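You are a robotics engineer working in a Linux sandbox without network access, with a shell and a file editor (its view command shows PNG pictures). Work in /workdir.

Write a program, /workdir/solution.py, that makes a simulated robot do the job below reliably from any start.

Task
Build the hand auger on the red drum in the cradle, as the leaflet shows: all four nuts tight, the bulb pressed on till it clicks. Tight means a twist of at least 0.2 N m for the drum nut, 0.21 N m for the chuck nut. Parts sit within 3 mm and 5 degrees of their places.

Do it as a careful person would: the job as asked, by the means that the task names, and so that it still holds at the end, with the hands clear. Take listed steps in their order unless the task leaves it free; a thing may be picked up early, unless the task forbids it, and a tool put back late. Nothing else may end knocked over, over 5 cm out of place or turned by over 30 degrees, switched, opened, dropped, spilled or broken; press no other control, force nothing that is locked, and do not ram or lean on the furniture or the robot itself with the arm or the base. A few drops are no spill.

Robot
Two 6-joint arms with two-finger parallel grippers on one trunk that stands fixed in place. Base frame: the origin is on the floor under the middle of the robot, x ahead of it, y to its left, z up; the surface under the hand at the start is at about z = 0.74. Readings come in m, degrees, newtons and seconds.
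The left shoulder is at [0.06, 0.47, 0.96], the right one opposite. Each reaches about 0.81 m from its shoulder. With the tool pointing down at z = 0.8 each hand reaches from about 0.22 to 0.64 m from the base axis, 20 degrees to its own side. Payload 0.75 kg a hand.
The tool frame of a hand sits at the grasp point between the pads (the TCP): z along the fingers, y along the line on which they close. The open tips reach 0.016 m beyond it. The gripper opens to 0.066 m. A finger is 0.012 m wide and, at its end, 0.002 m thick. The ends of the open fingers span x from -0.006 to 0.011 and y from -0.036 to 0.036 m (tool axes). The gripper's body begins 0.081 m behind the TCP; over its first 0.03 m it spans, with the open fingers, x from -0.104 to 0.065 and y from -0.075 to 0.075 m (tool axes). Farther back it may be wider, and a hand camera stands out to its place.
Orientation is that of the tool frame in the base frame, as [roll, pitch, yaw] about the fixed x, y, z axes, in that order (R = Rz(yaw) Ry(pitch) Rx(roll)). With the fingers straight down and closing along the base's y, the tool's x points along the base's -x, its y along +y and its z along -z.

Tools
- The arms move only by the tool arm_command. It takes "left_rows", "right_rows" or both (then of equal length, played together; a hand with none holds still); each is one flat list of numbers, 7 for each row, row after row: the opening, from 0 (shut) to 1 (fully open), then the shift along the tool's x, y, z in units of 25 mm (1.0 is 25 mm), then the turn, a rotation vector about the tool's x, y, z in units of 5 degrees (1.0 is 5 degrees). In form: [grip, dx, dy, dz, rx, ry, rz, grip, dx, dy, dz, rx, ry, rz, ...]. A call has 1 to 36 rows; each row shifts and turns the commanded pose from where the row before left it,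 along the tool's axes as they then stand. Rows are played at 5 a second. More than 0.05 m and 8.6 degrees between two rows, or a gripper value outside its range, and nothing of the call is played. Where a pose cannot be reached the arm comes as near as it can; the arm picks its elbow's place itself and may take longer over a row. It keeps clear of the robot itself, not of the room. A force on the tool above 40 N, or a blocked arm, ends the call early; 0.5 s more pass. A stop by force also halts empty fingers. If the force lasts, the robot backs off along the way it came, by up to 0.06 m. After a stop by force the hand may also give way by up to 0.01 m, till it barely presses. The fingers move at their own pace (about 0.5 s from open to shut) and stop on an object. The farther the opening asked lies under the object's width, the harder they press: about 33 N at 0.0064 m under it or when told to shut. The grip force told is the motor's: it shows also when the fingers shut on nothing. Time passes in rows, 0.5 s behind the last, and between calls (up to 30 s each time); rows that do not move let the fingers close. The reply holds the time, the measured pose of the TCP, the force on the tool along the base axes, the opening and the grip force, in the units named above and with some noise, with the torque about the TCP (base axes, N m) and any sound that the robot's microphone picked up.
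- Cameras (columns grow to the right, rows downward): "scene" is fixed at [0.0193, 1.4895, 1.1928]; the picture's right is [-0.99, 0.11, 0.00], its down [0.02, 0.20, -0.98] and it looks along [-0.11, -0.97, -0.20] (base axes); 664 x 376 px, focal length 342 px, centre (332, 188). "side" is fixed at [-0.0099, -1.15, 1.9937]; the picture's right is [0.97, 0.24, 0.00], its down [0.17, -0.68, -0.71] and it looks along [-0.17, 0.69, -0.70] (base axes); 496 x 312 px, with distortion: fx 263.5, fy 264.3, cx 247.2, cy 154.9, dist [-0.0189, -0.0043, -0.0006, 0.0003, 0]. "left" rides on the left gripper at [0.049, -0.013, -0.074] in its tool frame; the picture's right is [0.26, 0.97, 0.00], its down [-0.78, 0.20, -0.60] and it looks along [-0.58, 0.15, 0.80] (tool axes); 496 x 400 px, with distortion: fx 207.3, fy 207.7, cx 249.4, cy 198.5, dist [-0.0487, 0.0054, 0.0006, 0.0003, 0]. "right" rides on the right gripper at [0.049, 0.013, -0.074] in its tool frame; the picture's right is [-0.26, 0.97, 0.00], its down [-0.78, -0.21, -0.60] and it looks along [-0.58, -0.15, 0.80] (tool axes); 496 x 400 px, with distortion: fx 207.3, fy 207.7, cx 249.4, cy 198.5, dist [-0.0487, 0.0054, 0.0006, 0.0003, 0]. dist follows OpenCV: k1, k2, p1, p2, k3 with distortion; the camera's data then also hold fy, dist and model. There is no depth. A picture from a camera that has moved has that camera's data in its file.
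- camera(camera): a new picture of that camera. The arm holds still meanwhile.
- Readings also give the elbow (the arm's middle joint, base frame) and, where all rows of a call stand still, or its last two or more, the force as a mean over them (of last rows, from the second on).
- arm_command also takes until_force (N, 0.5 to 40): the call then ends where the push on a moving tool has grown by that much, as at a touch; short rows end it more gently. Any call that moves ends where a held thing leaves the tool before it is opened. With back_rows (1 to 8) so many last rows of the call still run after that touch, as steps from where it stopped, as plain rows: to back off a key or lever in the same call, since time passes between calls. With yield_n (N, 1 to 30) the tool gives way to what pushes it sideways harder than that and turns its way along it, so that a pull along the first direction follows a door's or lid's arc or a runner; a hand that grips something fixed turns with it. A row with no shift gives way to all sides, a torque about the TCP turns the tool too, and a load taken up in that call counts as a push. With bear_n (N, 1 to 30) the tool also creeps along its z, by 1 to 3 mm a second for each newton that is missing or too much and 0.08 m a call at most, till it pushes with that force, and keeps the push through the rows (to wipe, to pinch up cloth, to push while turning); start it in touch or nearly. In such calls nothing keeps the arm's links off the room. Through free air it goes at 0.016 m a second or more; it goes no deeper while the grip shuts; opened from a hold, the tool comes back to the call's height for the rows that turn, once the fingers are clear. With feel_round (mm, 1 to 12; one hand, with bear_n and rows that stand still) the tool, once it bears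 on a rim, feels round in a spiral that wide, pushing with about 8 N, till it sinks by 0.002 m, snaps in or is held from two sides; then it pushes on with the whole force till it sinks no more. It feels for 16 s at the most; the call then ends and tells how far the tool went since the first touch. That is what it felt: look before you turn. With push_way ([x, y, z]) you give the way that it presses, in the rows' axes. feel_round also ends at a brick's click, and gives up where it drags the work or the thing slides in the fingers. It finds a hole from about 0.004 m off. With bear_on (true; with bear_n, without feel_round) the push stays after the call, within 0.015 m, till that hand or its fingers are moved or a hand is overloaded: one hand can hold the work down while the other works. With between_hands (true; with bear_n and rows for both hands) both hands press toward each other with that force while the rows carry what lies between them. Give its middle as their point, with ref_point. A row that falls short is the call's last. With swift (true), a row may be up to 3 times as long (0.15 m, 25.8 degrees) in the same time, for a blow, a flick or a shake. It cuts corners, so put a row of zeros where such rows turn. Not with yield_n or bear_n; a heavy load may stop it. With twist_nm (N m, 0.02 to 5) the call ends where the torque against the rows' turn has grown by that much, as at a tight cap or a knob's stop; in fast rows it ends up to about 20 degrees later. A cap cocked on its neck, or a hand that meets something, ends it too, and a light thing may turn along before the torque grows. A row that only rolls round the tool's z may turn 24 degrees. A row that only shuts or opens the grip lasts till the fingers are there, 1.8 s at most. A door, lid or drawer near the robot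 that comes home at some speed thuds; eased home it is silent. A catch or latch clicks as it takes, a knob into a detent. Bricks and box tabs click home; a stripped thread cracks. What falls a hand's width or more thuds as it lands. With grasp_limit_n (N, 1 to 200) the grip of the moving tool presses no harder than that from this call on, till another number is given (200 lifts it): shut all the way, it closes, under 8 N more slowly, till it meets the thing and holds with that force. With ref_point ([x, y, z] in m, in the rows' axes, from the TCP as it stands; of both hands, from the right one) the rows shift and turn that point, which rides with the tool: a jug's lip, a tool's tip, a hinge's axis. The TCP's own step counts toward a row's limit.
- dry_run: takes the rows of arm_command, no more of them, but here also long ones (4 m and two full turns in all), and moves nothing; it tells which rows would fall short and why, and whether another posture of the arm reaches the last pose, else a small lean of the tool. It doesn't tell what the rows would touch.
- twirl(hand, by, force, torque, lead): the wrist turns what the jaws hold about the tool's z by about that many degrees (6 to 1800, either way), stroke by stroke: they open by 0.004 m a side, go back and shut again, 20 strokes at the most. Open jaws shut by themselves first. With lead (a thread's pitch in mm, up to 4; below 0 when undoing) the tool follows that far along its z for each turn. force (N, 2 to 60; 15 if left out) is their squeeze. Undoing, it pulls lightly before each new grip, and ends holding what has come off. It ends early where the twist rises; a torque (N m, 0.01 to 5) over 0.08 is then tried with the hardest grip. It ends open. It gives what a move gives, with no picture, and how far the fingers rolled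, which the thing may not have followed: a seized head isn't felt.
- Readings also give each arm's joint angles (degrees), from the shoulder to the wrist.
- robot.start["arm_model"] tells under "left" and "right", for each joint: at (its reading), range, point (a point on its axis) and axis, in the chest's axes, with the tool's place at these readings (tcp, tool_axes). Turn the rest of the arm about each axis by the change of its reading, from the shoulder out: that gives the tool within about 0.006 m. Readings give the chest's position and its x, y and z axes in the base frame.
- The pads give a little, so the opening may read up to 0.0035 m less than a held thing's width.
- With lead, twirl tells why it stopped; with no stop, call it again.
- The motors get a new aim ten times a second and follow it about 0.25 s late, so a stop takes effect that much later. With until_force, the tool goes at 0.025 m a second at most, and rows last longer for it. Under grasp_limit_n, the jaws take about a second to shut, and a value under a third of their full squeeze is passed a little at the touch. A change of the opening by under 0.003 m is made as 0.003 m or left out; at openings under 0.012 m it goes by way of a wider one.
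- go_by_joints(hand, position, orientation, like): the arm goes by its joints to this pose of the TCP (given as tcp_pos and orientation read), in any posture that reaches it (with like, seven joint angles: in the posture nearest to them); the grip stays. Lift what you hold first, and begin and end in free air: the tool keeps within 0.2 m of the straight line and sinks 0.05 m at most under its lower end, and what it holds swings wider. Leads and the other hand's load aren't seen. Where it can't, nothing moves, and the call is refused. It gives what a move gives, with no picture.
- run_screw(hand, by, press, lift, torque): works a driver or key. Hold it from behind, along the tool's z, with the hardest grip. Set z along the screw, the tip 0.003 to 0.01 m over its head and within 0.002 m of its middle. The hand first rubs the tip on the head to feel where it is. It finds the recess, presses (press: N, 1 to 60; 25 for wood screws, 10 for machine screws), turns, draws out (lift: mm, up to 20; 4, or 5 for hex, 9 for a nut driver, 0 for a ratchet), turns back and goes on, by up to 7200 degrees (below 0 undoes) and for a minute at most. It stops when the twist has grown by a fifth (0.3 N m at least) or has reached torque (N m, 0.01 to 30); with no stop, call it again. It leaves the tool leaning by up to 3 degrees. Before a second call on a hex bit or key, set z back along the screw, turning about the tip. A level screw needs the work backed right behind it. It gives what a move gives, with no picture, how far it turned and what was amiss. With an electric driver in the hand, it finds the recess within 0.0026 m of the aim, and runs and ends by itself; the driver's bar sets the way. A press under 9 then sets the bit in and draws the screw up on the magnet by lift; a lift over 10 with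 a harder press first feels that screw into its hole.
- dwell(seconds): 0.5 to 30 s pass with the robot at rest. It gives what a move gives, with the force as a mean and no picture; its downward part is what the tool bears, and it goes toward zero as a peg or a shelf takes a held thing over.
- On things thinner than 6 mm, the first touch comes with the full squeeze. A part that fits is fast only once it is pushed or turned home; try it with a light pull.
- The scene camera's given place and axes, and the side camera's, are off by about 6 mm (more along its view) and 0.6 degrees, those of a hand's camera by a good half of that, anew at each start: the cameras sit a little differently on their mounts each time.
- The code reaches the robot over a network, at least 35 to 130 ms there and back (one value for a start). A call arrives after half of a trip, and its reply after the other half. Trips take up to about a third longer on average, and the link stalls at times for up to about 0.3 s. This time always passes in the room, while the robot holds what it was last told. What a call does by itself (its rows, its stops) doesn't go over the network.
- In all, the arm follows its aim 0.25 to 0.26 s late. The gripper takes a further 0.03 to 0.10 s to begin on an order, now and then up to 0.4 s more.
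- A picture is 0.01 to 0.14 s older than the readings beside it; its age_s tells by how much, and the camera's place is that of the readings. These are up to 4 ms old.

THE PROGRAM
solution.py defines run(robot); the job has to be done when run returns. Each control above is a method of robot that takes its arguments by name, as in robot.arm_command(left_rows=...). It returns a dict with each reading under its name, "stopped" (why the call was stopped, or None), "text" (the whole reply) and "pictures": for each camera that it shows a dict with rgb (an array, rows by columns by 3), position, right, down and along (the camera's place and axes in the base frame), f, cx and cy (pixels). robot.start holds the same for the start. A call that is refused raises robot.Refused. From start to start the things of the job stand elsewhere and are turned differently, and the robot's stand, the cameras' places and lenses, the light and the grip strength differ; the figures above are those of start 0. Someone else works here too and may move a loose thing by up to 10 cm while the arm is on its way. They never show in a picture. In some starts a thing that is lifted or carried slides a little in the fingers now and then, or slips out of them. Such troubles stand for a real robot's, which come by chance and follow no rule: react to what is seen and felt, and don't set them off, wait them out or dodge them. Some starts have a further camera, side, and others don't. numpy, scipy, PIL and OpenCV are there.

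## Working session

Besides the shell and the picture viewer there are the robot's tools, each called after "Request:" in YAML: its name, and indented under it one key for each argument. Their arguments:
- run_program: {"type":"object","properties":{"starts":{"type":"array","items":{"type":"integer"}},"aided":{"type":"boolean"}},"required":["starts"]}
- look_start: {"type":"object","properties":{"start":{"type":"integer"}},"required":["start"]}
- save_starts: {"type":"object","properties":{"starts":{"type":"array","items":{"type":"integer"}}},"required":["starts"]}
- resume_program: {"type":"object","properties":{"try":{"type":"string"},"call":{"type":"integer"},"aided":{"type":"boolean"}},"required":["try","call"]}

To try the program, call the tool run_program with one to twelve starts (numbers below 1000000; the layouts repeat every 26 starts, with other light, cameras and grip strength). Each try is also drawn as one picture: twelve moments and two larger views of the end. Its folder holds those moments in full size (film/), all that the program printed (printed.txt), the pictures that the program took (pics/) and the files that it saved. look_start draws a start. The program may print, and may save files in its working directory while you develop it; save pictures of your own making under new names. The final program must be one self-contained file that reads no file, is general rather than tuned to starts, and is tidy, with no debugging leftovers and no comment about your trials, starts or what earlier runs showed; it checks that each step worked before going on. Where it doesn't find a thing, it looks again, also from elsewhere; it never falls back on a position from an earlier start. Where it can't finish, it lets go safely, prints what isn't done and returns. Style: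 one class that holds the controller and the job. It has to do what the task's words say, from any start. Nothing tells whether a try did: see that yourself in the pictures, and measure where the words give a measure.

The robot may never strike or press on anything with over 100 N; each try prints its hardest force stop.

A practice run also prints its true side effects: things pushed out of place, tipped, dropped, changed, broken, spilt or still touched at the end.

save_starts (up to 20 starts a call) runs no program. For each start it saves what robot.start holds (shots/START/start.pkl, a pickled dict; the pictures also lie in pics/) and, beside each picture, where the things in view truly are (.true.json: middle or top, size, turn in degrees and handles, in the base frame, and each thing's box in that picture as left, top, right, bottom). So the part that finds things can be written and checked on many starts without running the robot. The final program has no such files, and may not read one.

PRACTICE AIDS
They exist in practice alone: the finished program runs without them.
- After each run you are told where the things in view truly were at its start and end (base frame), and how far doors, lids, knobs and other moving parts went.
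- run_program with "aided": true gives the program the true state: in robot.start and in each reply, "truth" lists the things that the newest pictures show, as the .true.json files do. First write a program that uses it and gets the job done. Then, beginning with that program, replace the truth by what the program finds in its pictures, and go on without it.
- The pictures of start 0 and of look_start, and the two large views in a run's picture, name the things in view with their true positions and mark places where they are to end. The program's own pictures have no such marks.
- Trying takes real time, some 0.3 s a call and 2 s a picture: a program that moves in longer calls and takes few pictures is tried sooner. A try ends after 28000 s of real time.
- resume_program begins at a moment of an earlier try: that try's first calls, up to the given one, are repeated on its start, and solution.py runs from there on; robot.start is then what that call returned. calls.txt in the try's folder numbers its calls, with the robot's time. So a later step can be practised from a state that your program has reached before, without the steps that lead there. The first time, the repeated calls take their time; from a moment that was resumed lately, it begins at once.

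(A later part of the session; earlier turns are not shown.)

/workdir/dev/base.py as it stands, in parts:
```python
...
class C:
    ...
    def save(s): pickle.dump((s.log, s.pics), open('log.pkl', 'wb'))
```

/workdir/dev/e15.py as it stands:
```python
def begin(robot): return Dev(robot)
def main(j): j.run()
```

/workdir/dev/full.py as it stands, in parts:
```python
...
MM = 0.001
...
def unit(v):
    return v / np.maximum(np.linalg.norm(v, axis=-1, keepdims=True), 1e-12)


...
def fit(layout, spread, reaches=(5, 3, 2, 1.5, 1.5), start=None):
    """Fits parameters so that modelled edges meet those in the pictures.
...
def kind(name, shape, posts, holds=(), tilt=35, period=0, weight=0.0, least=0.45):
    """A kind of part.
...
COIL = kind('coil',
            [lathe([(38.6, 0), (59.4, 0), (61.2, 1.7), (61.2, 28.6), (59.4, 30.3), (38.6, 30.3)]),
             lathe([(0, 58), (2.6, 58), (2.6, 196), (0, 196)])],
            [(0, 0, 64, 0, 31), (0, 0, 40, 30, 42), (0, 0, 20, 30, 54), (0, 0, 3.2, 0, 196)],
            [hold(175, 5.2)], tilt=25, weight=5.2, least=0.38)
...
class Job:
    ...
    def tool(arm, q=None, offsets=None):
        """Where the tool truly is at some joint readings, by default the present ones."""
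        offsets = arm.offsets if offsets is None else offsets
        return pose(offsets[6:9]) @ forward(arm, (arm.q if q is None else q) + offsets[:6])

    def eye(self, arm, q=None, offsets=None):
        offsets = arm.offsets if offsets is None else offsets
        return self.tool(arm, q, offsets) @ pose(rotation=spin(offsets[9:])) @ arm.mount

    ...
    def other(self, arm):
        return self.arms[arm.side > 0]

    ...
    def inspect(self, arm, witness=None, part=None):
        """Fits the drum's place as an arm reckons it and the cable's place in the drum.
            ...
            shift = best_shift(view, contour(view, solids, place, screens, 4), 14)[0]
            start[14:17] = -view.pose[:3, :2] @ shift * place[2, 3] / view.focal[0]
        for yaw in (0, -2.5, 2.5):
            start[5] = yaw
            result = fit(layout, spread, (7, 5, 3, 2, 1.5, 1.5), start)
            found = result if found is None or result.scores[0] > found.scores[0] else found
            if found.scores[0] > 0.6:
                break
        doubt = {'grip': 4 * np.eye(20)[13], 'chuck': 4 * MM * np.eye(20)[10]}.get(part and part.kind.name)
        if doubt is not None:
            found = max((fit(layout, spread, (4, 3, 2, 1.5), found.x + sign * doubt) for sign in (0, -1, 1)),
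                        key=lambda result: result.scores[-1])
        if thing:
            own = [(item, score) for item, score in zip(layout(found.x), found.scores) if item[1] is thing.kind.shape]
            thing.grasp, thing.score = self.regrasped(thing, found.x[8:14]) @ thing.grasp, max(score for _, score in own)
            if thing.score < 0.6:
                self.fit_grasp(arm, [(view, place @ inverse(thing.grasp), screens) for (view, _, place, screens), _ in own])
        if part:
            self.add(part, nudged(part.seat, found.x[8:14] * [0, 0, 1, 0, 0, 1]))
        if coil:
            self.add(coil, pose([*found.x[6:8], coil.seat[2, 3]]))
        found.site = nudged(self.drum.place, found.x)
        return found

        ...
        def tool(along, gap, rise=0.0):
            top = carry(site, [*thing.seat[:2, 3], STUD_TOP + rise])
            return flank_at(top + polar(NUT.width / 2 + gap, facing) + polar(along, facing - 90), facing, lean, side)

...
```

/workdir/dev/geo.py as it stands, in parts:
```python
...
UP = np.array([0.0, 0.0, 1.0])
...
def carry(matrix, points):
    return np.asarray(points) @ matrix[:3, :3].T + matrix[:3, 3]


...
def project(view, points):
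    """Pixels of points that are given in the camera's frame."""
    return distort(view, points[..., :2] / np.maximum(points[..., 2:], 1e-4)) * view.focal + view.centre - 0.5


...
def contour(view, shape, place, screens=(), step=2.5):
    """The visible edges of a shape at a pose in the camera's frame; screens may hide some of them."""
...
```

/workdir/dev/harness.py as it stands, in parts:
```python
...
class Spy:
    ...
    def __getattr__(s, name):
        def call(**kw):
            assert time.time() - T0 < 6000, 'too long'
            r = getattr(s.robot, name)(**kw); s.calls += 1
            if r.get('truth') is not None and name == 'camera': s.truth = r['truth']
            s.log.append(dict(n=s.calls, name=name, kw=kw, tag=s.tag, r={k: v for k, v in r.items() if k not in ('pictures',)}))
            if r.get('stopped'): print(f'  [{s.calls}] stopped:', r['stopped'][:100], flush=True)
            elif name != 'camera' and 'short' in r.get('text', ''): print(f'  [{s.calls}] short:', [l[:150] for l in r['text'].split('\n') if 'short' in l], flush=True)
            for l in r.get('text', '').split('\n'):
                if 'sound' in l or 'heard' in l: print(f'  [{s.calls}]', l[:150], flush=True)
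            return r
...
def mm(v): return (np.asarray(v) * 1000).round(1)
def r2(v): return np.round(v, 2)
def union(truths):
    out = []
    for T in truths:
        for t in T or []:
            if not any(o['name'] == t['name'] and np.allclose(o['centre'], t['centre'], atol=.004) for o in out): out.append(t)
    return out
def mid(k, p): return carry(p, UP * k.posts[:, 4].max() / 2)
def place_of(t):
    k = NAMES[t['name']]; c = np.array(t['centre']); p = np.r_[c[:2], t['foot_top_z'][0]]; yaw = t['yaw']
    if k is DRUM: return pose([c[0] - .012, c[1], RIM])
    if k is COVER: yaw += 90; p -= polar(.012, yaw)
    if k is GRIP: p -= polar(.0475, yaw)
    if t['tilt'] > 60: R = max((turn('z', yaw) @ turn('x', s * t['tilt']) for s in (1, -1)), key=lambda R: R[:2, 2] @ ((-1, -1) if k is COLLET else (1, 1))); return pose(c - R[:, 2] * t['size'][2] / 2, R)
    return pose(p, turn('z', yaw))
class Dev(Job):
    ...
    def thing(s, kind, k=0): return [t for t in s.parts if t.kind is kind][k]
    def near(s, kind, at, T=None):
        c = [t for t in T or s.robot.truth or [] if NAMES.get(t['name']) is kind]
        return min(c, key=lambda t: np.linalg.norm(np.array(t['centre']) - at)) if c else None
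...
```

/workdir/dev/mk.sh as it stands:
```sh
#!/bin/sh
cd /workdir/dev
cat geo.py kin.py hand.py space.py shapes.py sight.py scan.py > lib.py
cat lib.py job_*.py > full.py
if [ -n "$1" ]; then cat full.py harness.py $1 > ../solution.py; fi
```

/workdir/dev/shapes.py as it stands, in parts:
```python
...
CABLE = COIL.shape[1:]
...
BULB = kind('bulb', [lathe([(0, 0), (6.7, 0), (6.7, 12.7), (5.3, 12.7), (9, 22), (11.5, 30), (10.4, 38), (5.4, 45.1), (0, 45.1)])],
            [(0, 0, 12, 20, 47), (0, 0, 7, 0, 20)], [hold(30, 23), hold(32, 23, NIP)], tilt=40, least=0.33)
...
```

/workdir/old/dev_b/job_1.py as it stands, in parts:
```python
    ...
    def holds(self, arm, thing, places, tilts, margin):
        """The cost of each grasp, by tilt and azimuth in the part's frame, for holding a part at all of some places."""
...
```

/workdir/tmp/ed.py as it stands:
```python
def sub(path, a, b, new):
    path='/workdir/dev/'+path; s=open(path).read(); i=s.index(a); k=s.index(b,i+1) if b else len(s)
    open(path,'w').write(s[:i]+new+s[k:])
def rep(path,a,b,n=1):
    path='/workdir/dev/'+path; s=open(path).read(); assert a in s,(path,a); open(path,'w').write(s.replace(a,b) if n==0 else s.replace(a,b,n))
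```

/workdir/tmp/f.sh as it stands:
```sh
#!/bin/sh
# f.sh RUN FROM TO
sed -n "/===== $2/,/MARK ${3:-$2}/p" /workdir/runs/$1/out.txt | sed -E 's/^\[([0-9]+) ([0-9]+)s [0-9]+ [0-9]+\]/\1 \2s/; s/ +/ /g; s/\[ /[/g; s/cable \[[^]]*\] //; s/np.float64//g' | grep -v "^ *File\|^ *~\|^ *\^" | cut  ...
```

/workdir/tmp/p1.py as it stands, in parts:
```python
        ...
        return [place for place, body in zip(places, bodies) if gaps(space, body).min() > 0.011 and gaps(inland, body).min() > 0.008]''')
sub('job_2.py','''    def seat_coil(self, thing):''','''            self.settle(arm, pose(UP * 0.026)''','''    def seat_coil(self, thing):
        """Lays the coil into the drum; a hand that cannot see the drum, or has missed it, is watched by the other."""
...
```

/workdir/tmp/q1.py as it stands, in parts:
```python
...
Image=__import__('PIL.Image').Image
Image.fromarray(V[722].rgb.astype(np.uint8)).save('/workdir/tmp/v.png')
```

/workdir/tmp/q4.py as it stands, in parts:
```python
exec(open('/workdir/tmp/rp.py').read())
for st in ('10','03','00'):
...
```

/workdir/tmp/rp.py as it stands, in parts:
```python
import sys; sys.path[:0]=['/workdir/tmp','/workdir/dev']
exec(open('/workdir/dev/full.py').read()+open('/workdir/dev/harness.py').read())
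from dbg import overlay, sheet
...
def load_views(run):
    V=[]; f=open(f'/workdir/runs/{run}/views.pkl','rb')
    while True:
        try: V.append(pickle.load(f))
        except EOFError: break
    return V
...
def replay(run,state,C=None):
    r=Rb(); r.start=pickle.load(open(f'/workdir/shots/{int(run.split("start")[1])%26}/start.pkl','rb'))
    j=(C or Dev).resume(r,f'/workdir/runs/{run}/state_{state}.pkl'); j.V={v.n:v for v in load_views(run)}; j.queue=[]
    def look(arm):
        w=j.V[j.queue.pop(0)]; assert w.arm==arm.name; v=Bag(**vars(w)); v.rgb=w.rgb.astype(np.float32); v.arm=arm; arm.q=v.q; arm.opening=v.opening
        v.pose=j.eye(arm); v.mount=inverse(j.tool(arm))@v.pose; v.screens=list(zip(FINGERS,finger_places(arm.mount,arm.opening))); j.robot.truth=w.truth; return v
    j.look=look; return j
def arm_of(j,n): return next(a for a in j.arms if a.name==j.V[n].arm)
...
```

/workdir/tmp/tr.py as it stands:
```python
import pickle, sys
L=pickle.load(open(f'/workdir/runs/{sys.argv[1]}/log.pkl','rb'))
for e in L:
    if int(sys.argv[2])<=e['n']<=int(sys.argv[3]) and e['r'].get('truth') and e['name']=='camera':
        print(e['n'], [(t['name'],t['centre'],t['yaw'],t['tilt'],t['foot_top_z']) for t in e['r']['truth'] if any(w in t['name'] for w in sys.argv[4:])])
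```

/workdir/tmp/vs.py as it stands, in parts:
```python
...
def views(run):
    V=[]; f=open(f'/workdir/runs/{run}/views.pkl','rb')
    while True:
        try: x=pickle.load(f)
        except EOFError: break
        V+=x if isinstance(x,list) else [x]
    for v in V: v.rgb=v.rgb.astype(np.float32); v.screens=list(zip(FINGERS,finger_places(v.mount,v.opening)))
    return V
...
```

```bash
cd /workdir; for r in 057_start166 058_start160; do sed -E 's/^\[([0-9]+) ([0-9]+)s [0-9]+ [0-9]+\]/\1 \2s/; s/ +/ /g; s/\[ /[/g' runs/$r/out.txt | cut -c1-200; done; python3 tmp/tr.py 058_start160 128 400 ring | awk 'NR%3==0' | cut -c1-120
```

```text
124 290s ===== 02seat_coil coil
129 304s find coil moved [-3. 0. 4.] 0.61 e[-7. 8. -1.]
129 304s plan coil [541. 89. 739.] left cost 10.03 hold 0 tilt 70 az -15 direct
131 310s confirm True [-0.6 -0. 0.5] [0.77] e[-8. 8. -1.]
133 312s confirm True [1.4 -0.3 -1.4] [0.72 0.95] e[-6. 8. -2.]
139 318s grasp 0.7 0.88 open 0.0056 32.5 lean [-1. 1.3] e[-6. 8. -0.]
141 324s grasp 0.2 0.91 open 0.0056 33.2 lean [-0.6 -0.1] e[-4. 8. 1.]
141 324s bring az -29 q [-63. 40. 62. 70. 31. -82.] turned -15
143 326s grasp 0.1 0.86 open 0.0056 32.9 lean [0.3 -0.1] e[-3. 9. -0.]
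146 330s inspect [-0.9 1.4 0.2] [-0. -0. 0.] cable [0. 0.] part [-0. 0.2 0.1] [0. -0.7 -0.1] wit [0.1 0.9 -0. ] [0. 0.96 0.84 0.52]
152 340s lower [-0.3 -0.5 -0.1] -> [-0.5 1.6 -3. ] foot z -19.8 F [-0.5, 2.1, 0.5]
158 354s inspect [-0.7 0.2 -1.4] [-0.2 0.3 0.1] cable [0.9 0.1] [0.83 0.8 0.75] seat -21.6 ([0.474, -0.101, 0.882], -1.0, 0)
158 354s MARK 02
The auger is built.
158 354s recover [None, None]
161 360s end MB 311
134 299s find ring moved [0. 0. -0.] 0.67 e[2. -6. 2.]
134 299s plan ring [606. 90. 742.] left cost inf hold 0 tilt -45 az 0 direct
134 299s plan rake 2.74 7 [606.1 -55.7 743. ] [90, 90] end [606.1 139.8 742. ]
138 313s find grip moved [-5. 0. 2.] 0.64 e[-2. -5. 2.]
138 313s plan grip [644. -132. 742.] right cost 32.67 hold 0 tilt 35 az 32 ('via', array([440., 20., 740.]), array([0., 0., 1.]))
140 326s confirm True [3.6 1.8 -2.8] [0.78] e[2. -4. -1.]
142 328s confirm True [0.2 0.3 -0.6] [0.65 0.72] e[2. -3. -1.]
146 332s grasp 2.0 0.63 open 0.0379 32.7 lean [-1.6 -0.8] e[3. -2. 6.] tilt4 yaw -154 -154.0
149 345s grasp 1.9 0.69 open 0.0379 32.5 lean [-1.6 -0.6] e[5. -3. 6.] yaw 180 -180.0
149 345s bring az 6 q [61. 52. 61. -34. 52. 71.] turned 0
153 354s lower [-0. 0.5 0. ] -> [-3.1 -1.8 -7.4] foot z -62.8 F [-9.4, -17.0, 9.4]
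161 374s find grip moved [0. 2. 1.] 0.52 e[2. -4. 1.]
161 374s plan grip [440. 22. 741.] left cost 7.46 hold 2 tilt 35 az -4 ('via', array([420., 120., 740.]), array([0., 0., 1.]))
163 393s confirm True [5.7 0.3 -2.5] [0.66] e[8. -3. -1.]
165 395s confirm True [-0.7 0.2 1. ] [0.57 0.68] e[7. -3. -0.]
170 401s grasp 3.1 0.53 open 0.0233 32.8 lean [0.4 -0.7] e[7. -4. 0.] yaw 179 179.0
173 415s grasp 1.2 0.64 open 0.0232 33.2 lean [-0.1 -0.2] e[2. -8. 3.] yaw 59 59.0
173 415s bring az -123 q [-19. 45. 79. -36. 72. 119.] turned 0
177 423s lower [-0.3 -0.7 0.4] -> [-2.1 1.7 -9.3] foot z -60.2 F [-4.2, 3.5, 13.7]
184 438s find grip moved [7. 1. 2.] 0.63 e[5. -4. 2.]
184 438s plan grip [427. 121. 742.] right cost 2.55 hold 0 tilt 50 az 31 direct
187 457s confirm True [0.9 0.6 -1.7] [0.7] e[6. -4. 0.]
189 459s confirm True [0.3 0.1 -0.2] [0.69 0.64] e[6. -4. 0.]
193 464s grasp 2.3 0.64 open 0.0376 32.9 lean [0.4 1.2] e[6. -3. 1.] yaw 61 60.0
196 475s grasp 1.3 0.82 open 0.0376 32.5 lean [-0.1 -1.1] e[3. -2. 1.] yaw 90 89.0
196 475s bring az 60 q [31. 55. 65. 62. 26. -81.] turned 0
197 475s inspect [0. 0. 0.] [0. 0. 0.] cable [0. 0.] part [-0. 0.1 -0. ] [0.1 -0. -0.1] [0. 0.82]
213 504s grasp 1.5 0.74 open 0.0375 33.0 lean [1.8 0.7] e[5. -3. 2.] yaw 60 59.0
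213 504s bring az 30 q [66. 60. 53. -49. 35. 67.] turned 0
217 511s lower [0.2 -0.6 -0.3] -> [-1.3 -1.8 -7.6] foot z -62.4 F [-6.9, -15.7, 7.8]
225 530s find ring moved [4. -5. -0.] 0.53 e[5. -6. 2.]
225 530s plan ring [610. 134. 742.] left cost 8.65 hold 1 tilt 20 az -60 ('via', array([340., 180., 740.]), array([0., 0., 1.]))
227 536s confirm True [0.4 -0.7 -0.6] [0.73] e[5. -7. 1.]
229 537s confirm True [0.1 0. -0.1] [0.74 0.62] e[5. -7. 1.]
235 544s grasp 2.1 0.55 open 0.0084 33.3 lean [0.7 0.1] e[5. -6. 2.]
238 559s grasp 0.6 0.69 open 0.0083 32.6 lean [-0.3 -0.4] e[4. -2. -1.]
238 559s bring az -260 q [-53. 35. 94. 10. 71. -158.] turned 160
242 567s lower [-0.7 -0.1 0.2] -> [-1.1 1. -5.4] foot z -64.7 F [-6.9, 7.4, 13.7]
249 581s find ring moved [2. -3. 0.] 0.75 e[4. -4. 0.]
249 581s plan ring [342. 177. 740.] left cost 0.77 hold 0 tilt 35 az 80 direct
251 590s confirm True [0.5 2.3 -1.1] [0.83] e[5. -2. -1.]
253 592s confirm True [-0. 0.1 -0.1] [0.85 0.86] e[5. -2. -1.]
259 599s grasp 0.6 0.71 open 0.0406 32.9 lean [-0.2 -1.7] e[4. -2. -1.]
259 599s got it
259 599s recover ['ring', None]
261 601s grasp 0.1 0.63 open 0.0406 33.2 lean [-0.1 -0.4] e[4. -2. -1.]
261 601s bring az 85 q [-56. 43. 83. 21. 85. -150.] turned 5
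265 608s lower [-0.6 0.5 -0.3] -> [-1.5 2.2 -7. ] foot z -64.1 F [-9.8, 12.1, 15.1]
269 619s end MB 399
136 [('thrust ring', [0.604, 0.096, 0.744], -152.0, 0, [0.74, 0.749])]
142 [('thrust ring', [0.604, 0.096, 0.744], -152.0, 0, [0.74, 0.749])]
159 []
165 []
182 []
189 []
197 [('thrust ring', [0.604, 0.096, 0.744], -152.0, 0, [0.74, 0.749])]
225 [('thrust ring', [0.605, 0.141, 0.744], -152.0, 0, [0.74, 0.749])]
235 [('thrust ring', [0.606, 0.14, 0.768], -147.0, 1, [0.763, 0.773])]
249 [('thrust ring', [0.337, 0.181, 0.744], 13.0, 0, [0.74, 0.749])]
259 [('thrust ring', [0.337, 0.183, 0.776], 13.0, 1, [0.771, 0.781])]
```

```bash
cd /workdir; r=$(grep -l "the bulb does not go on" runs/056_*/out.txt | head -1 | cut -d/ -f2); echo $r; sh tmp/f.sh $r 17 17 190 | grep -v "grasp\|confirm" | head -60; for s in 161 169 170 172 174 177 180; do echo $s $(grep -c "lower" runs/056_start$s/out.txt) $(tail -n1 runs/056_start$s/out.txt); done
```

```text
056_start174
1083 2361s ===== 17press_bulb bulb
1088 2374s find bulb moved [-2. 3. 3.] 0.73 e[-2. -1. 3.]
1088 2374s plan bulb [268. -89. 743.] left cost 0.33 hold 0 tilt 40 az -145 direct
1099 2404s bring az -40 q [-38. 8. 93. -0. 40. 4.] turned 105
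1104 2410s inspect [-0.4 -0.6 2.2] [-0.3 -0.2 -1.1] part [-0.1 0.1 0.2] [-0.1 -0.2 0.1] wit [-1.6 -0.2 0.5] [0.47 0.4 0.7 0.84 0.51 0.43]
1111 2422s lower [-0.7 -0.2 0.3] -> [-0.7 0.9 -2.3] foot z 175.5 F [1.6, -0.6, 6.5]
1115 2423s inspect [-0.4 -0.5 -0.4] [-0.1 -0.1 -1. ] part [0.1 0. -0.1] [0.2 0.1 -0.2] wit [-1.2 -0.2 -2.5] [0.46 0.83 0.69 0.84 0.53 0.25]
1119 2435s lower [0.3 -0.1 -0.2] -> [-1.7 1.4 -5. ] foot z 175.6 F [3.1, -3.4, 10.4]
1123 2436s inspect [0.1 -0.2 0.7] [-0.2 0.3 -0.8] part [-0.1 0.1 0.4] [0. -0.1 -0. ] wit [-0.6 -0.2 -1. ] [0.57 0.09 0.64 0.86 0.57 0.27]
1130 2450s lower [-0.4 -0.2 -1.1] -> [-1.3 0.8 -2.4] foot z 174.1 F [1.6, -0.1, 5.9]
1134 2451s inspect [-0.4 -0.2 0. ] [-0.2 0.3 -0.7] part [-0.1 0.1 0.2] [0. 0.1 -0. ] wit [-1.2 -0.1 -1.6] [0.59 0.02 0.65 0.86 0.45 0.38]
1137 2461s lower [0. 0.1 -1.1] -> [-1.8 0.8 -4. ] foot z 175.0 F [5.2, -2.4, 10.1]
1141 2462s inspect [0.4 -0.4 0.8] [-0.2 0.3 -0.7] part [-0.2 0. 0.4] [-0.1 0.1 0.1] wit [0. -0.1 -1. ] [0.58 0. 0.56 0.85 0.4 0.34]
1145 2475s inspect [1.9 -1.4 0.7] [-0.1 0.1 -0.8] part [0.3 0.3 0.8] [0. -0.5 -0.1] wit [1.2 -1.5 -1.3] [0.88 0.18 0.63 0.87 0.58 0.62]
1152 2486s lower [-0.7 -0.7 -2.7] -> [-0.5 0.3 -3.4] foot z 175.1 F [0.5, 0.0, 6.6]
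1156 2487s inspect [1.8 -1.3 -0.2] [-0.1 0.2 -0.8] part [0.2 0. -0.3] [0.1 -0.1 -0.1] wit [1.2 -1.4 -2.1] [0.76 0.31 0.7 0.87 0.49 0.66]
1160 2495s lower [-0.1 0.3 0.8] -> [-1.6 0.5 -5.2] foot z 176.0 F [1.8, -1.6, 9.7]
1164 2496s inspect [-0.1 0. 0.8] [-0.2 -0. -0.9] part [-0.1 -0. 0. ] [-0. -0.1 0. ] wit [-1.2 0.5 -0.7] [0.88 0.15 0.7 0.87 0.68 0.43]
1171 2508s lower [0.1 -0.3 0.4] -> [-1.1 1.5 -4.3] foot z 176.1 F [0.3, 0.9, 7.4]
1175 2509s inspect [-0.5 0.2 2.7] [-0.1 -0.1 -0.8] part [-0.1 0. 0.2] [-0. 0. 0.] wit [-1.8 0.6 1. ] [0.78 0.58 0.74 0.86 0.56 0.42]
1182 2519s lower [-1. -1.4 0.2] -> [-0.5 1.2 -2.1] foot z 175.8 F [1.1, -1.4, 4.5]
1182 2519s TROUBLE the bulb does not go on ['press_bulb', 'set_bulb', 'dock']
1182 2519s recover ['bulb', None]
1189 2537s bring az -130 q [-56. 53. 67. -56. 59. 107.] turned 15
1193 2546s lower [-1. -1.4 0.2] -> [-1.3 2.1 -6.5] foot z -60.8 F [-8.1, 14.1, 8.9]
1201 2565s find bulb moved [4. 3. 1.] 0.74 e[-2. -1. 3.]
1201 2565s plan bulb [271. -90. 743.] left cost 0.34 hold 0 tilt 40 az -140 direct
1213 2595s bring az -40 q [-38. 7. 94. -1. 38. 4.] turned 100
1218 2603s inspect [-0.2 -0.6 1.4] [-0.3 -0.3 -1.1] part [-0.1 -0. 0.1] [-0.1 0.1 0.1] wit [-1. -0.3 -0.3] [0.47 0.72 0.74 0.85 0.59 0.37]
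1226 2616s lower [0.5 0.4 -0.1] -> [-1.8 1.4 -3.1] foot z 175.4 F [2.6, -2.2, 10.0]
1230 2617s inspect [-1.4 0.1 2.3] [-0.3 -0.2 -1.1] part [-0.1 0. 0.2] [-0. -0.1 0. ] wit [-2.5 0.7 0.5] [0.47 0.39 0.7 0.87 0.56 0.32]
1233 2625s lower [0.3 0. -0.7] -> [-1.4 -0. -2.4] foot z 175.7 F [3.2, -1.5, 9.8]
1237 2626s inspect [-0.7 -0.1 1.1] [-0.2 0.4 -0.8] part [-0.1 0. 0.1] [-0. 0.2 0. ] wit [-1.1 -0.3 -0.7] [0.61 0. 0.69 0.84 0.43 0.28]
1243 2639s lower [0.1 0.2 -1.1] -> [-0.9 0.5 -2.1] foot z 174.2 F [1.6, -0.4, 5.4]
1247 2640s inspect [0.3 -0.5 -0.9] [-0.1 -0.1 -0.8] part [0. -0.1 -0.1] [-0. 0. 0.] wit [-0.5 -0.5 -2.7] [0.42 0.67 0.71 0.87 0.5 0.44]
1250 2648s lower [-0.1 0.1 -0.5] -> [-1.6 1.8 -5.7] foot z 175.8 F [4.9, -2.9, 9.7]
1254 2649s inspect [-1.2 -0.3 1.9] [-0.3 0.3 -0.9] part [-0.1 0. 1.3] [-0.2 -0.3 0.1] wit [-1.5 0. 0.5] [0.56 0.1 0.64 0.87 0.75 0.42]
1261 2662s lower [0.3 -0.1 -0.9] -> [-1.4 -0.2 -2.2] foot z 175.0 F [1.1, -1.6, 7.9]
1265 2664s inspect [-1.2 -0.4 0.7] [-0.3 0.3 -1. ] part [-0. -0. 0.2] [-0.1 -0.1 0.1] wit [-1.6 -0.2 -0.8] [0.57 0.36 0.66 0.86 0.55 0.36]
1271 2675s lower [0.1 -0.2 -1.5] -> [-1.1 0.2 -3.4] foot z 175.1 F [0.0, 0.6, 10.0]
1275 2676s inspect [-1. -0.3 0.9] [-0.2 0.4 -0.9] part [-0. -0. 0.1] [-0. 0. 0.] wit [-1.1 0.2 -0.9] [0.56 0.15 0.63 0.87 0.69 0.2 ]
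1282 2690s lower [0.1 0.4 -2.2] -> [-0.9 1.3 -1.2] foot z 173.1 F [2.8, -2.1, 6.5]
1285 2694s bear False [0.3 0.3 5.7]
1291 2708s inspect [0.1 -0. 1.6] [0.1 0.1 -1.1] [0.69 1. 0.83] seat 167.2 ([0.474, 0.149, 0.995], -38.0, 0)
1295 2717s inspect [1.1 -1. 2.5] [0.1 0.1 -1.1] wit [1.2 -0.2 0.9] [0.74 0. 0.83 0.86 0.64 0.85] seat 166.8 ([0.474, 0.149, 0.995], -38.0, 0)
 [1300] heard: snap
1301 2726s bear True [0.1 -0.4 1.2]
1302 2728s MARK 17
161 19 [997 2226s 3232 383] end MB 550
169 19 [1107 2284s 3320 256] end MB 481
170 20 [1084 2355s 3344 281] end MB 515
172 21 [1160 2538s 3676 334] end MB 480
174 33 [1315 2762s 4005 607] end MB 537
177 19 [1160 2494s 3432 251] end MB 498
180 20 [1142 2303s 3374 241] end MB 500
```

```bash
cd /workdir; python3 tmp/tr.py 056_start174 1100 1295 bulb coil 'chuck nut'| sed 's/auger //; s/cable //' | cut -c1-230 | awk 'NR%3==0' | head -14; cat > tmp/q5.py <<'E'
exec(open('/workdir/tmp/rp.py').read())
j=replay('056_start174','16'); b=j.parts[-1]; out=[]
coil=j.parts[0]; print(mm(coil.seat[:3,3]))
for a,w in ((1103,1104),(1114,1115),(1155,1156)):
    arm=arm_of(j,a); arm.held=b; b.hold=BULB.holds[0]; b.grasp=b.taken=j.V[a].held[1]; arm.q=j.V[a].q; j.queue=[a,w]
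    f=j.inspect(arm,j.other(arm))
    for v in {id(i[0]):i[0] for i in f.items}.values():
        top=[i for i in f.items if i[0] is v and i[1] is CABLE][0]
        c=project(v,carry(top[2],UP*.196)); im=v.rgb.astype(np.uint8)
        s=6; x0,y0=int(c[0]-35),int(c[1]-40); crop=cv2.resize(im[max(y0,0):y0+70,x0:x0+70],None,fx=s,fy=s,interpolation=cv2.INTER_CUBIC)
        for i in f.items:
            if i[0] is v:
                for p in contour(*i).pixels if hasattr(contour(*i),'pixels') else contour(*i)[0]:
                    cv2.circle(crop,(int((p[0]-x0+.5)*s),int((p[1]-max(y0,0)+.5)*s)),1,(0,255,0),-1)
        out.append(cv2.rotate(cv2.resize(crop,(420,420)),cv2.ROTATE_180))
from PIL import Image
Image.fromarray(np.vstack([np.hstack(out[0::2]),np.hstack(out[1::2])])).save('/workdir/tmp/v.png')
E
sed -n '/^def contour/,/^def /p' dev/geo.py | tail -8; sed -n '/^BULB/,/^[A-Z]/p' dev/shapes.py; grep -n CABLE_SLACK dev/shapes.py; python3 tmp/q5.py
```

```text
1104 [('coil', [0.475, 0.149, 0.882], -27.0, 0, [0.784, 0.98]), ('chuck nut', [0.476, 0.149, 0.932], -89.0, 0, [0.914, 0.95]), ('bulb', [0.472, 0.151, 1.012], -47.0, 0, [0.989, 1.036])]
1115 [('coil', [0.475, 0.149, 0.882], -27.0, 0, [0.784, 0.98]), ('chuck nut', [0.476, 0.149, 0.932], -89.0, 0, [0.914, 0.95]), ('bulb', [0.472, 0.151, 1.016], -50.0, 2, [0.992, 1.04])]
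1123 [('coil', [0.475, 0.149, 0.882], -27.0, 0, [0.784, 0.98]), ('chuck nut', [0.476, 0.149, 0.932], -89.0, 0, [0.914, 0.95]), ('bulb', [0.471, 0.15, 1.011], -49.0, 4, [0.987, 1.036])]
1134 [('coil', [0.475, 0.149, 0.882], -27.0, 0, [0.784, 0.98]), ('chuck nut', [0.476, 0.149, 0.932], -89.0, 0, [0.914, 0.95]), ('bulb', [0.474, 0.151, 1.013], -49.0, 3, [0.989, 1.038])]
1141 [('coil', [0.475, 0.149, 0.882], -27.0, 0, [0.784, 0.98]), ('chuck nut', [0.476, 0.149, 0.932], -89.0, 0, [0.914, 0.95]), ('bulb', [0.471, 0.152, 1.013], -49.0, 6, [0.988, 1.039])]
1145 [('coil', [0.475, 0.149, 0.882], -27.0, 0, [0.784, 0.98]), ('chuck nut', [0.476, 0.149, 0.932], -89.0, 0, [0.914, 0.95]), ('bulb', [0.475, 0.151, 1.01], -49.0, 6, [0.986, 1.035])]
1156 [('coil', [0.475, 0.149, 0.882], -27.0, 0, [0.784, 0.98]), ('chuck nut', [0.476, 0.149, 0.932], -89.0, 0, [0.914, 0.95]), ('bulb', [0.475, 0.15, 1.013], -49.0, 4, [0.988, 1.037])]
1164 [('coil', [0.475, 0.149, 0.882], -27.0, 0, [0.784, 0.98]), ('chuck nut', [0.476, 0.149, 0.932], -89.0, 0, [0.914, 0.95]), ('bulb', [0.474, 0.151, 1.01], -48.0, 2, [0.986, 1.034])]
1175 [('coil', [0.475, 0.149, 0.882], -27.0, 0, [0.784, 0.98]), ('chuck nut', [0.476, 0.149, 0.932], -89.0, 0, [0.914, 0.95]), ('bulb', [0.472, 0.151, 1.011], -48.0, 2, [0.987, 1.035])]
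1201 [('coil', [0.475, 0.149, 0.882], -27.0, 0, [0.784, 0.98]), ('chuck nut', [0.476, 0.149, 0.932], -89.0, 0, [0.914, 0.95]), ('bulb', [0.273, -0.089, 0.763], -137.0, 0, [0.74, 0.787])]
1211 [('coil', [0.475, 0.149, 0.882], -27.0, 0, [0.784, 0.98]), ('chuck nut', [0.476, 0.149, 0.932], -89.0, 0, [0.914, 0.95]), ('bulb', [0.27, -0.087, 0.787], -137.0, 1, [0.764, 0.811])]
1217 [('coil', [0.475, 0.149, 0.882], -27.0, 0, [0.784, 0.98]), ('chuck nut', [0.476, 0.149, 0.932], -89.0, 0, [0.914, 0.95]), ('bulb', [0.473, 0.153, 1.014], -37.0, 2, [0.99, 1.038])]
1229 [('coil', [0.475, 0.149, 0.882], -27.0, 0, [0.784, 0.98]), ('chuck nut', [0.476, 0.149, 0.932], -89.0, 0, [0.914, 0.95]), ('bulb', [0.47, 0.152, 1.012], -38.0, 1, [0.989, 1.036])]
1236 [('coil', [0.475, 0.149, 0.882], -27.0, 0, [0.784, 0.98]), ('chuck nut', [0.476, 0.149, 0.932], -89.0, 0, [0.914, 0.95]), ('bulb', [0.469, 0.152, 1.015], -38.0, 2, [0.991, 1.039])]
    side = np.isinf(own[1]).astype(int) - np.isinf(own[0])
    inner = (side == 0) & np.isfinite(own).any(0)
    keep &= ~inner | np.isfinite(own).all(0) & sharp
    normals = normals * np.where(side < 0, -1, 1)[:, None]
    return Bag(local=local[keep], pixels=pixels[keep], normals=normals[keep], outer=~inner[keep])


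def edge_strength(view, pixels, normals, reach):
BULB = kind('bulb', [lathe([(0, 0), (6.7, 0), (6.7, 12.7), (5.3, 12.7), (9, 22), (11.5, 30), (10.4, 38), (5.4, 45.1), (0, 45.1)])],
            [(0, 0, 12, 20, 47), (0, 0, 7, 0, 20)], [hold(30, 23), hold(32, 23, NIP)], tilt=40, least=0.33)


def upright(place):
    return place[2, 2] > 0.95


def post_points(posts):
    return np.array([[x, y, 0] + polar(radius, angle, z) for x, y, radius, foot, top in posts for angle in range(0, 360, 20)
                     for z in np.linspace(foot, top, 2 + int((top - foot) / 0.02))])


def posts_of(kind, place):
    """The posts that hold a part at a place."""
    if upright(place):
        middles = carry(place, kind.posts[:, :3] * [1, 1, 0])
        return np.c_[middles[:, :2], kind.posts[:, 2], kind.posts[:, 3:] + place[2, 3]]
    points = carry(place, post_points(kind.posts))
    middle = points[:, :2].mean(0)
    return np.array([[*middle, np.linalg.norm(points[:, :2] - middle, axis=1).max(), TABLE, points[:, 2].max()]])


def step(kind, seat, low, entry, level=0.0):
    """A part's seat in the drum's frame, and the level at which it meets the first tight place.

    It is let go between its seat and low above that, and comes in with its foot at entry.
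    """
    return Bag(kind=kind, seat=seat, low=low, high=entry - seat[2, 3], level=level)


STEPS = [step(COIL, pose(-UP * 0.019), 0, 0.036), step(COVER, pose(), 0, 0.195),
7:LUGS, HANDLE, CABLE_SLACK = (0, 120, 240), -111, {'cover': 0.6 * MM, 'collet': 0.25 * MM}
[ -0.   -0.1 -19. ]
[1083 0s 3 3]   inspect [-0.4 -0.6  2.2] [-0.3 -0.2 -1.1] cable [-0.1 -0. ] part [-0.1  0.1  0.2] [-0.1 -0.2  0.1] wit [-1.6 -0.2  0.5] [0.47 0.4  0.7  0.84 0.51 0.43]
[1083 0s 5 5]   inspect [-0.4 -0.5 -0.4] [-0.1 -0.1 -1. ] cable [-0.1 -0. ] part [ 0.1  0.  -0.1] [ 0.2  0.1 -0.2] wit [-1.2 -0.2 -2.5] [0.46 0.83 0.69 0.84 0.53 0.25]
[1083 0s 6 6]   inspect [ 1.8 -1.3 -0.2] [-0.1  0.2 -0.8] cable [-0.  0.] part [ 0.2  0.  -0.3] [ 0.1 -0.1 -0.1] wit [ 1.2 -1.4 -2.1] [0.76 0.31 0.71 0.87 0.49 0.68]
```

View /workdir/tmp/v.png

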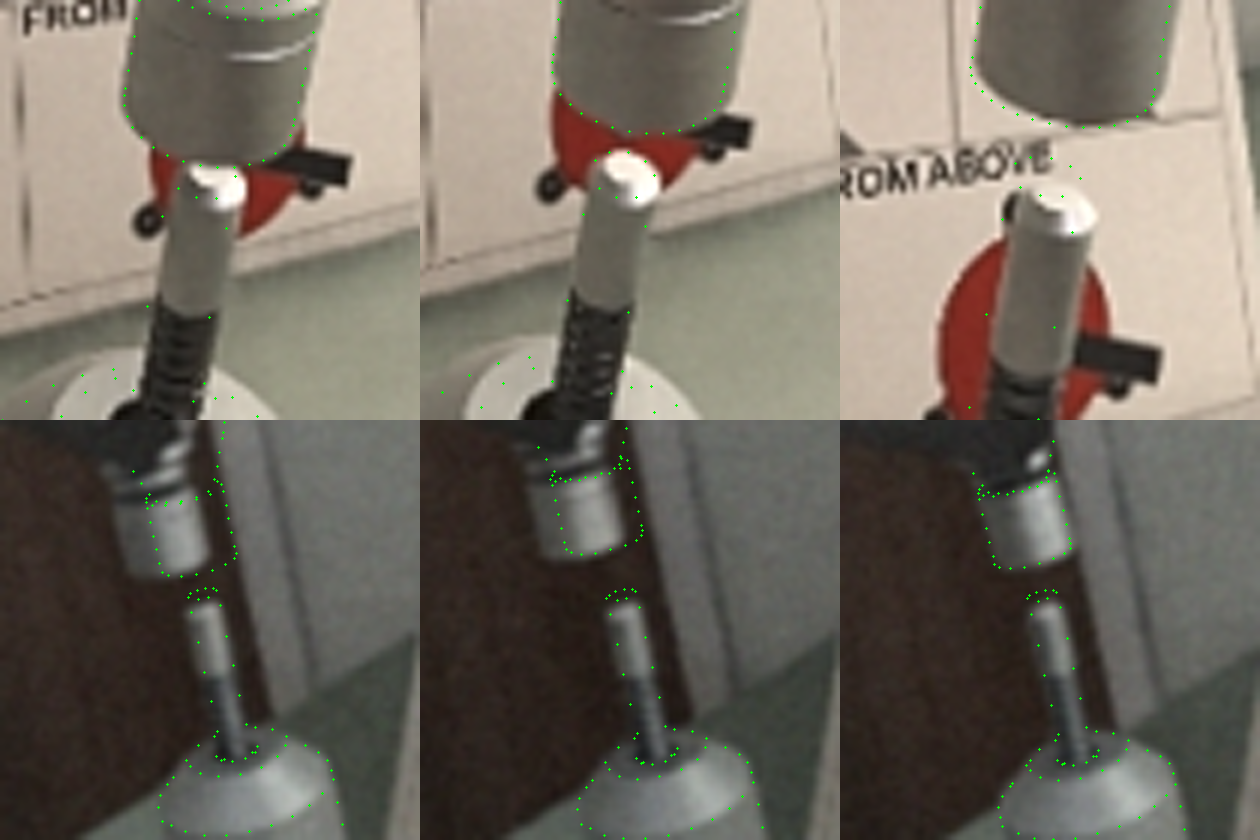

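```bash
cd /workdir/tmp; cat > p3.py <<'E'
exec(open('ed.py').read())
sub('job_2.py','''        doubt = {'grip': 4 * np.eye(20)[13]''','''        if thing:
            own =''','''        doubt = {'grip': 4 * np.eye(20)[13], 'chuck': 4 * MM * np.eye(20)[10]}.get(part and part.kind.name)
        if thing and witness and found.scores[-1] < 0.7:
            farther = 4 * MM * unit((tool @ thing.grasp - views[0].pose)[:3, 3])
            doubt = np.r_[farther, np.zeros(11), farther, np.zeros(3)]
        if doubt is not None:
            found = max((fit(layout, spread, (4, 3, 2, 1.5), found.x + sign * doubt) for sign in (0, -1, 1)),
                        key=lambda result: result.scores[-1] + (result.score if thing else 0))
''')
E
cd ..; cp dev/full.py tmp/full_old.py; cd tmp; python3 p3.py; cd ..; sh dev/mk.sh e15.py; sed -n '/^def fit(/,/^def /p' dev/geo.py | head -50
cat > tmp/q6.py <<'E'
import sys
src=open('/workdir/tmp/rp.py').read()
if sys.argv[1]=='old': src=src.replace('/workdir/dev/full.py','/workdir/tmp/full_old.py')
exec(src)
Dev.say=lambda s,*a: None
R={}
for run in sys.argv[2:]:
    V=load_views(run); cnt={}
    pairs=[(a,b) for a,b in zip(V,V[1:]) if a.held and b.n==a.n+1 and b.arm!=a.arm]
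    for a,b in pairs:
        cnt[a.tag]=cnt.get(a.tag,0)+1
        if cnt[a.tag]>(6 if run=='056_start174' else 2): continue
        j=replay(run,f'{int(a.tag[:2])-1:02d}'); th=next(t for t in j.parts if t.kind.name==a.held[0]); arm=arm_of(j,a.n)
        arm.held=th; th.hold=th.kind.holds[0]; th.grasp=th.taken=a.held[1]; arm.q=a.q; j.queue=[a.n,b.n]
        f=j.inspect(arm,j.other(arm)); T=union([b.truth,a.truth]); P=j.tool(arm)@th.grasp
        t=j.near(th.kind,P[:3,3],T); c=j.near(COIL,P[:3,3],T)
        if not t or not c: continue
        e=(mid(th.kind,P)-(f.site@j.parts[0].seat)[:3,3]-mid(th.kind,place_of(t))+c['centre'])[:2]
        print(run[-3:],a.n,th.kind.name,mm(np.hypot(*e)),r2(f.scores[-1]),r2(f.score),flush=True)
E
(timeout 550 python3 tmp/q6.py old 056_start174 056_start172 056_start170 056_start180 056_start177 > tmp/a.txt 2>&1 &  timeout 550 python3 tmp/q6.py new 056_start174 056_start172 056_start170 056_start180 056_start177 > tmp/b.txt 2>&1; wait); paste tmp/a.txt tmp/b.txt | awk '{print $1,$2,$3,$4,$5,$6,"|",$10,$11,$12}'
```

```text
def fit(layout, spread, reaches=(5, 3, 2, 1.5, 1.5), start=None):
    """Fits parameters so that modelled edges meet those in the pictures.

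    layout(x) lists (view, shape, pose in the camera's frame, screens); spread is each parameter's prior deviation from zero.
    """
    spread = np.array(spread, float)
    x = np.zeros(len(spread)) if start is None else np.array(start, float)
    result = Bag(x=x, score=0.0, scores=[0.0] * len(layout(x)), covariance=np.diag(spread ** 2))
    for reach in reaches:
        items = layout(x)
        varied = [layout(x + 0.01 * spread * e) for e in np.eye(len(x))]
        slopes, offsets, weights, scores = [], [], [], []
        for k, (view, shape, place, screens) in enumerate(items):
            edges = contour(view, shape, place, screens)
            if len(edges.local) < 3:
                scores.append(0.0)
                continue
            offset, trust = match_edges(view, edges, reach)
            moved = np.array([project(view, carry(other[k][2], edges.local)) for other in varied])
            slopes.append(((moved - edges.pixels) * edges.normals).sum(2).T / 0.01)
            offsets.append(offset)
            weights.append(trust * np.where(edges.outer, 1.0, 0.4))
            scores.append(np.average(trust * (abs(offset) < 1), weights=np.where(edges.outer, 1.0, 0.2)))
        if not slopes:
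            return result
        slope, offset, weight = np.vstack(slopes), np.concatenate(offsets), np.concatenate(weights)
        step = np.zeros(len(x))
        for scale in np.array([1, 0.6, 0.4, 0.3, 0.3]) * reach:
            w = weight / (1 + ((offset - slope @ step) / scale) ** 2) ** 2
            normal = slope.T @ (slope * w[:, None]) + np.eye(len(x))
            step = np.linalg.solve(normal, slope.T @ (w * offset) - x / spread)
        x = x + step * spread
        result = Bag(x=x, score=float(np.mean(scores)), scores=scores, covariance=np.linalg.inv(normal) * np.outer(spread, spread))
    return result


def best_shift(view, edges, reach):
174 260 cover 1.3 0.86 0.52 | 1.3 0.86 0.52
174 281 cover 1.4 0.87 0.64 | 1.4 0.87 0.64
174 774 ring 0.1 0.85 0.81 | 0.1 0.85 0.81
174 860 collet 0.8 0.88 0.78 | 0.8 0.88 0.78
174 870 collet 1.7 0.78 0.82 | 1.7 0.78 0.82
174 909 chuck 0.3 0.85 0.52 | 0.3 0.85 0.52
174 1103 bulb 2.8 0.43 0.56 | 0.8 0.92 0.63
174 1114 bulb 2.3 0.32 0.6 | 0.9 0.91 0.61
174 1122 bulb 2.8 0.27 0.5 | 0.7 0.75 0.61
174 1133 bulb 3.5 0.38 0.49 | 1.4 0.68 0.59
174 1140 bulb 4.9 0.34 0.46 | 1.0 0.48 0.53
174 1144 bulb 1.1 0.62 0.63 | 1.1 0.62 0.67
172 169 cover 0.7 0.87 0.56 | 0.7 0.87 0.56
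172 193 cover 1.8 0.95 0.73 | 1.8 0.95 0.73
172 727 ring 2.2 0.93 0.79 | 2.2 0.93 0.79
172 793 grip 2.4 0.76 0.67 | 2.4 0.76 0.67
172 845 collet 0.7 0.71 0.82 |   
172 883 chuck 1.1 0.8 0.52 |   
172 1097 bulb 2.8 0.83 0.7 |   
172 1105 bulb 1.8 0.87 0.65 |   
170 186 cover 0.8 0.9 0.54 |   
170 207 cover 2.3 0.94 0.74 |   
170 689 ring 1.8 0.94 0.71 |   
170 807 collet 1.1 0.65 0.78 |   
170 841 chuck 2.1 0.92 0.54 |   
170 1045 bulb 0.7 0.61 0.58 |   
180 158 cover 0.5 0.84 0.53 |   
180 182 cover 1.2 0.93 0.66 |   
180 736 ring 1.6 0.95 0.7 |   
180 776 grip 1.1 0.73 0.54 |   
180 823 collet 1.5 0.63 0.78 |   
180 861 chuck 1.1 0.87 0.73 |   
180 1099 bulb 0.3 0.8 0.74 |   
180 1110 bulb 0.6 0.73 0.72 |   
177 144 cover 1.6 0.87 0.53 |   
177 167 cover 1.7 0.87 0.71 |   
177 682 ring 2.0 0.76 0.66 |   
177 722 grip 1.8 0.94 0.73 |   
177 769 collet 1.1 0.73 0.74 |   
177 804 chuck 0.9 0.94 0.56 |   
177 1112 bulb 1.7 0.78 0.64 |   
```

```bash
cd /workdir; tail -n 5 tmp/b.txt; sed -i 's/j=replay(run,f.{int(a.tag\[:2\])-1:02d}.)/j=None; __import__("gc").collect(); &/' tmp/q6.py; timeout 400 python3 tmp/q6.py new 056_start172 056_start170 056_start180 2>&1 | tail -n 22
```

```text
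177 682 ring 2.0 0.76 0.66
177 722 grip 1.8 0.94 0.73
177 769 collet 1.1 0.73 0.74
177 804 chuck 0.9 0.94 0.56
177 1112 bulb 1.7 0.78 0.64
172 169 cover 0.7 0.87 0.56
172 193 cover 1.8 0.95 0.73
172 727 ring 2.2 0.93 0.79
172 793 grip 2.4 0.76 0.67
172 845 collet 0.7 0.71 0.82
172 883 chuck 1.1 0.8 0.52
172 1097 bulb 2.8 0.83 0.7
172 1105 bulb 1.8 0.87 0.65
170 186 cover 0.8 0.9 0.54
170 207 cover 2.3 0.94 0.74
170 689 ring 1.8 0.94 0.71
170 807 collet 1.1 0.65 0.78
170 841 chuck 2.1 0.92 0.54
170 1045 bulb 0.7 0.61 0.58
180 158 cover 0.5 0.84 0.53
180 182 cover 1.2 0.93 0.66
180 736 ring 1.6 0.95 0.7
180 776 grip 1.1 0.73 0.54
180 823 collet 1.5 0.63 0.78
180 861 chuck 1.1 0.87 0.73
180 1099 bulb 0.3 0.8 0.74
180 1110 bulb 0.6 0.73 0.72
```

```bash
cd /workdir; wc -l tmp/a.txt tmp/b.txt; sed -n 15,19p tmp/b.txt; sed -i 's/T0 < 6000/T0 < 7500/' dev/harness.py; sh dev/mk.sh e15.py; cat dev/e15.py; python3 -m pyflakes dev/full.py 2>&1 | head; cp -r dev old/dev_o; (timeout 280 python3 tmp/mock.py 3 >/dev/null 2>&1; tail -n 4 tmp/mock3/out.txt | cut -c1-200)
```

```text
  16 tmp/a.txt
  41 tmp/b.txt
  57 total
172 727 ring 2.2 0.93 0.79
172 793 grip 2.4 0.76 0.67
172 845 collet 0.7 0.71 0.82
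172 883 chuck 1.1 0.8 0.52
172 1097 bulb 2.8 0.83 0.7
def begin(robot): return Dev(robot)
def main(j): j.run()
python3.13: No module named pyflakes
[850 1824s 219 250]   inspect [-0.  -0.   0.1] [ 0.1 -0.1  0. ] cable [-0.  0.] [0.84 1.   0.95] seat 64.1 -111.16 None
[850 1824s 219 250] MARK 18
The auger is built.
[850 1824s 219 250] recover  [None, None]
```

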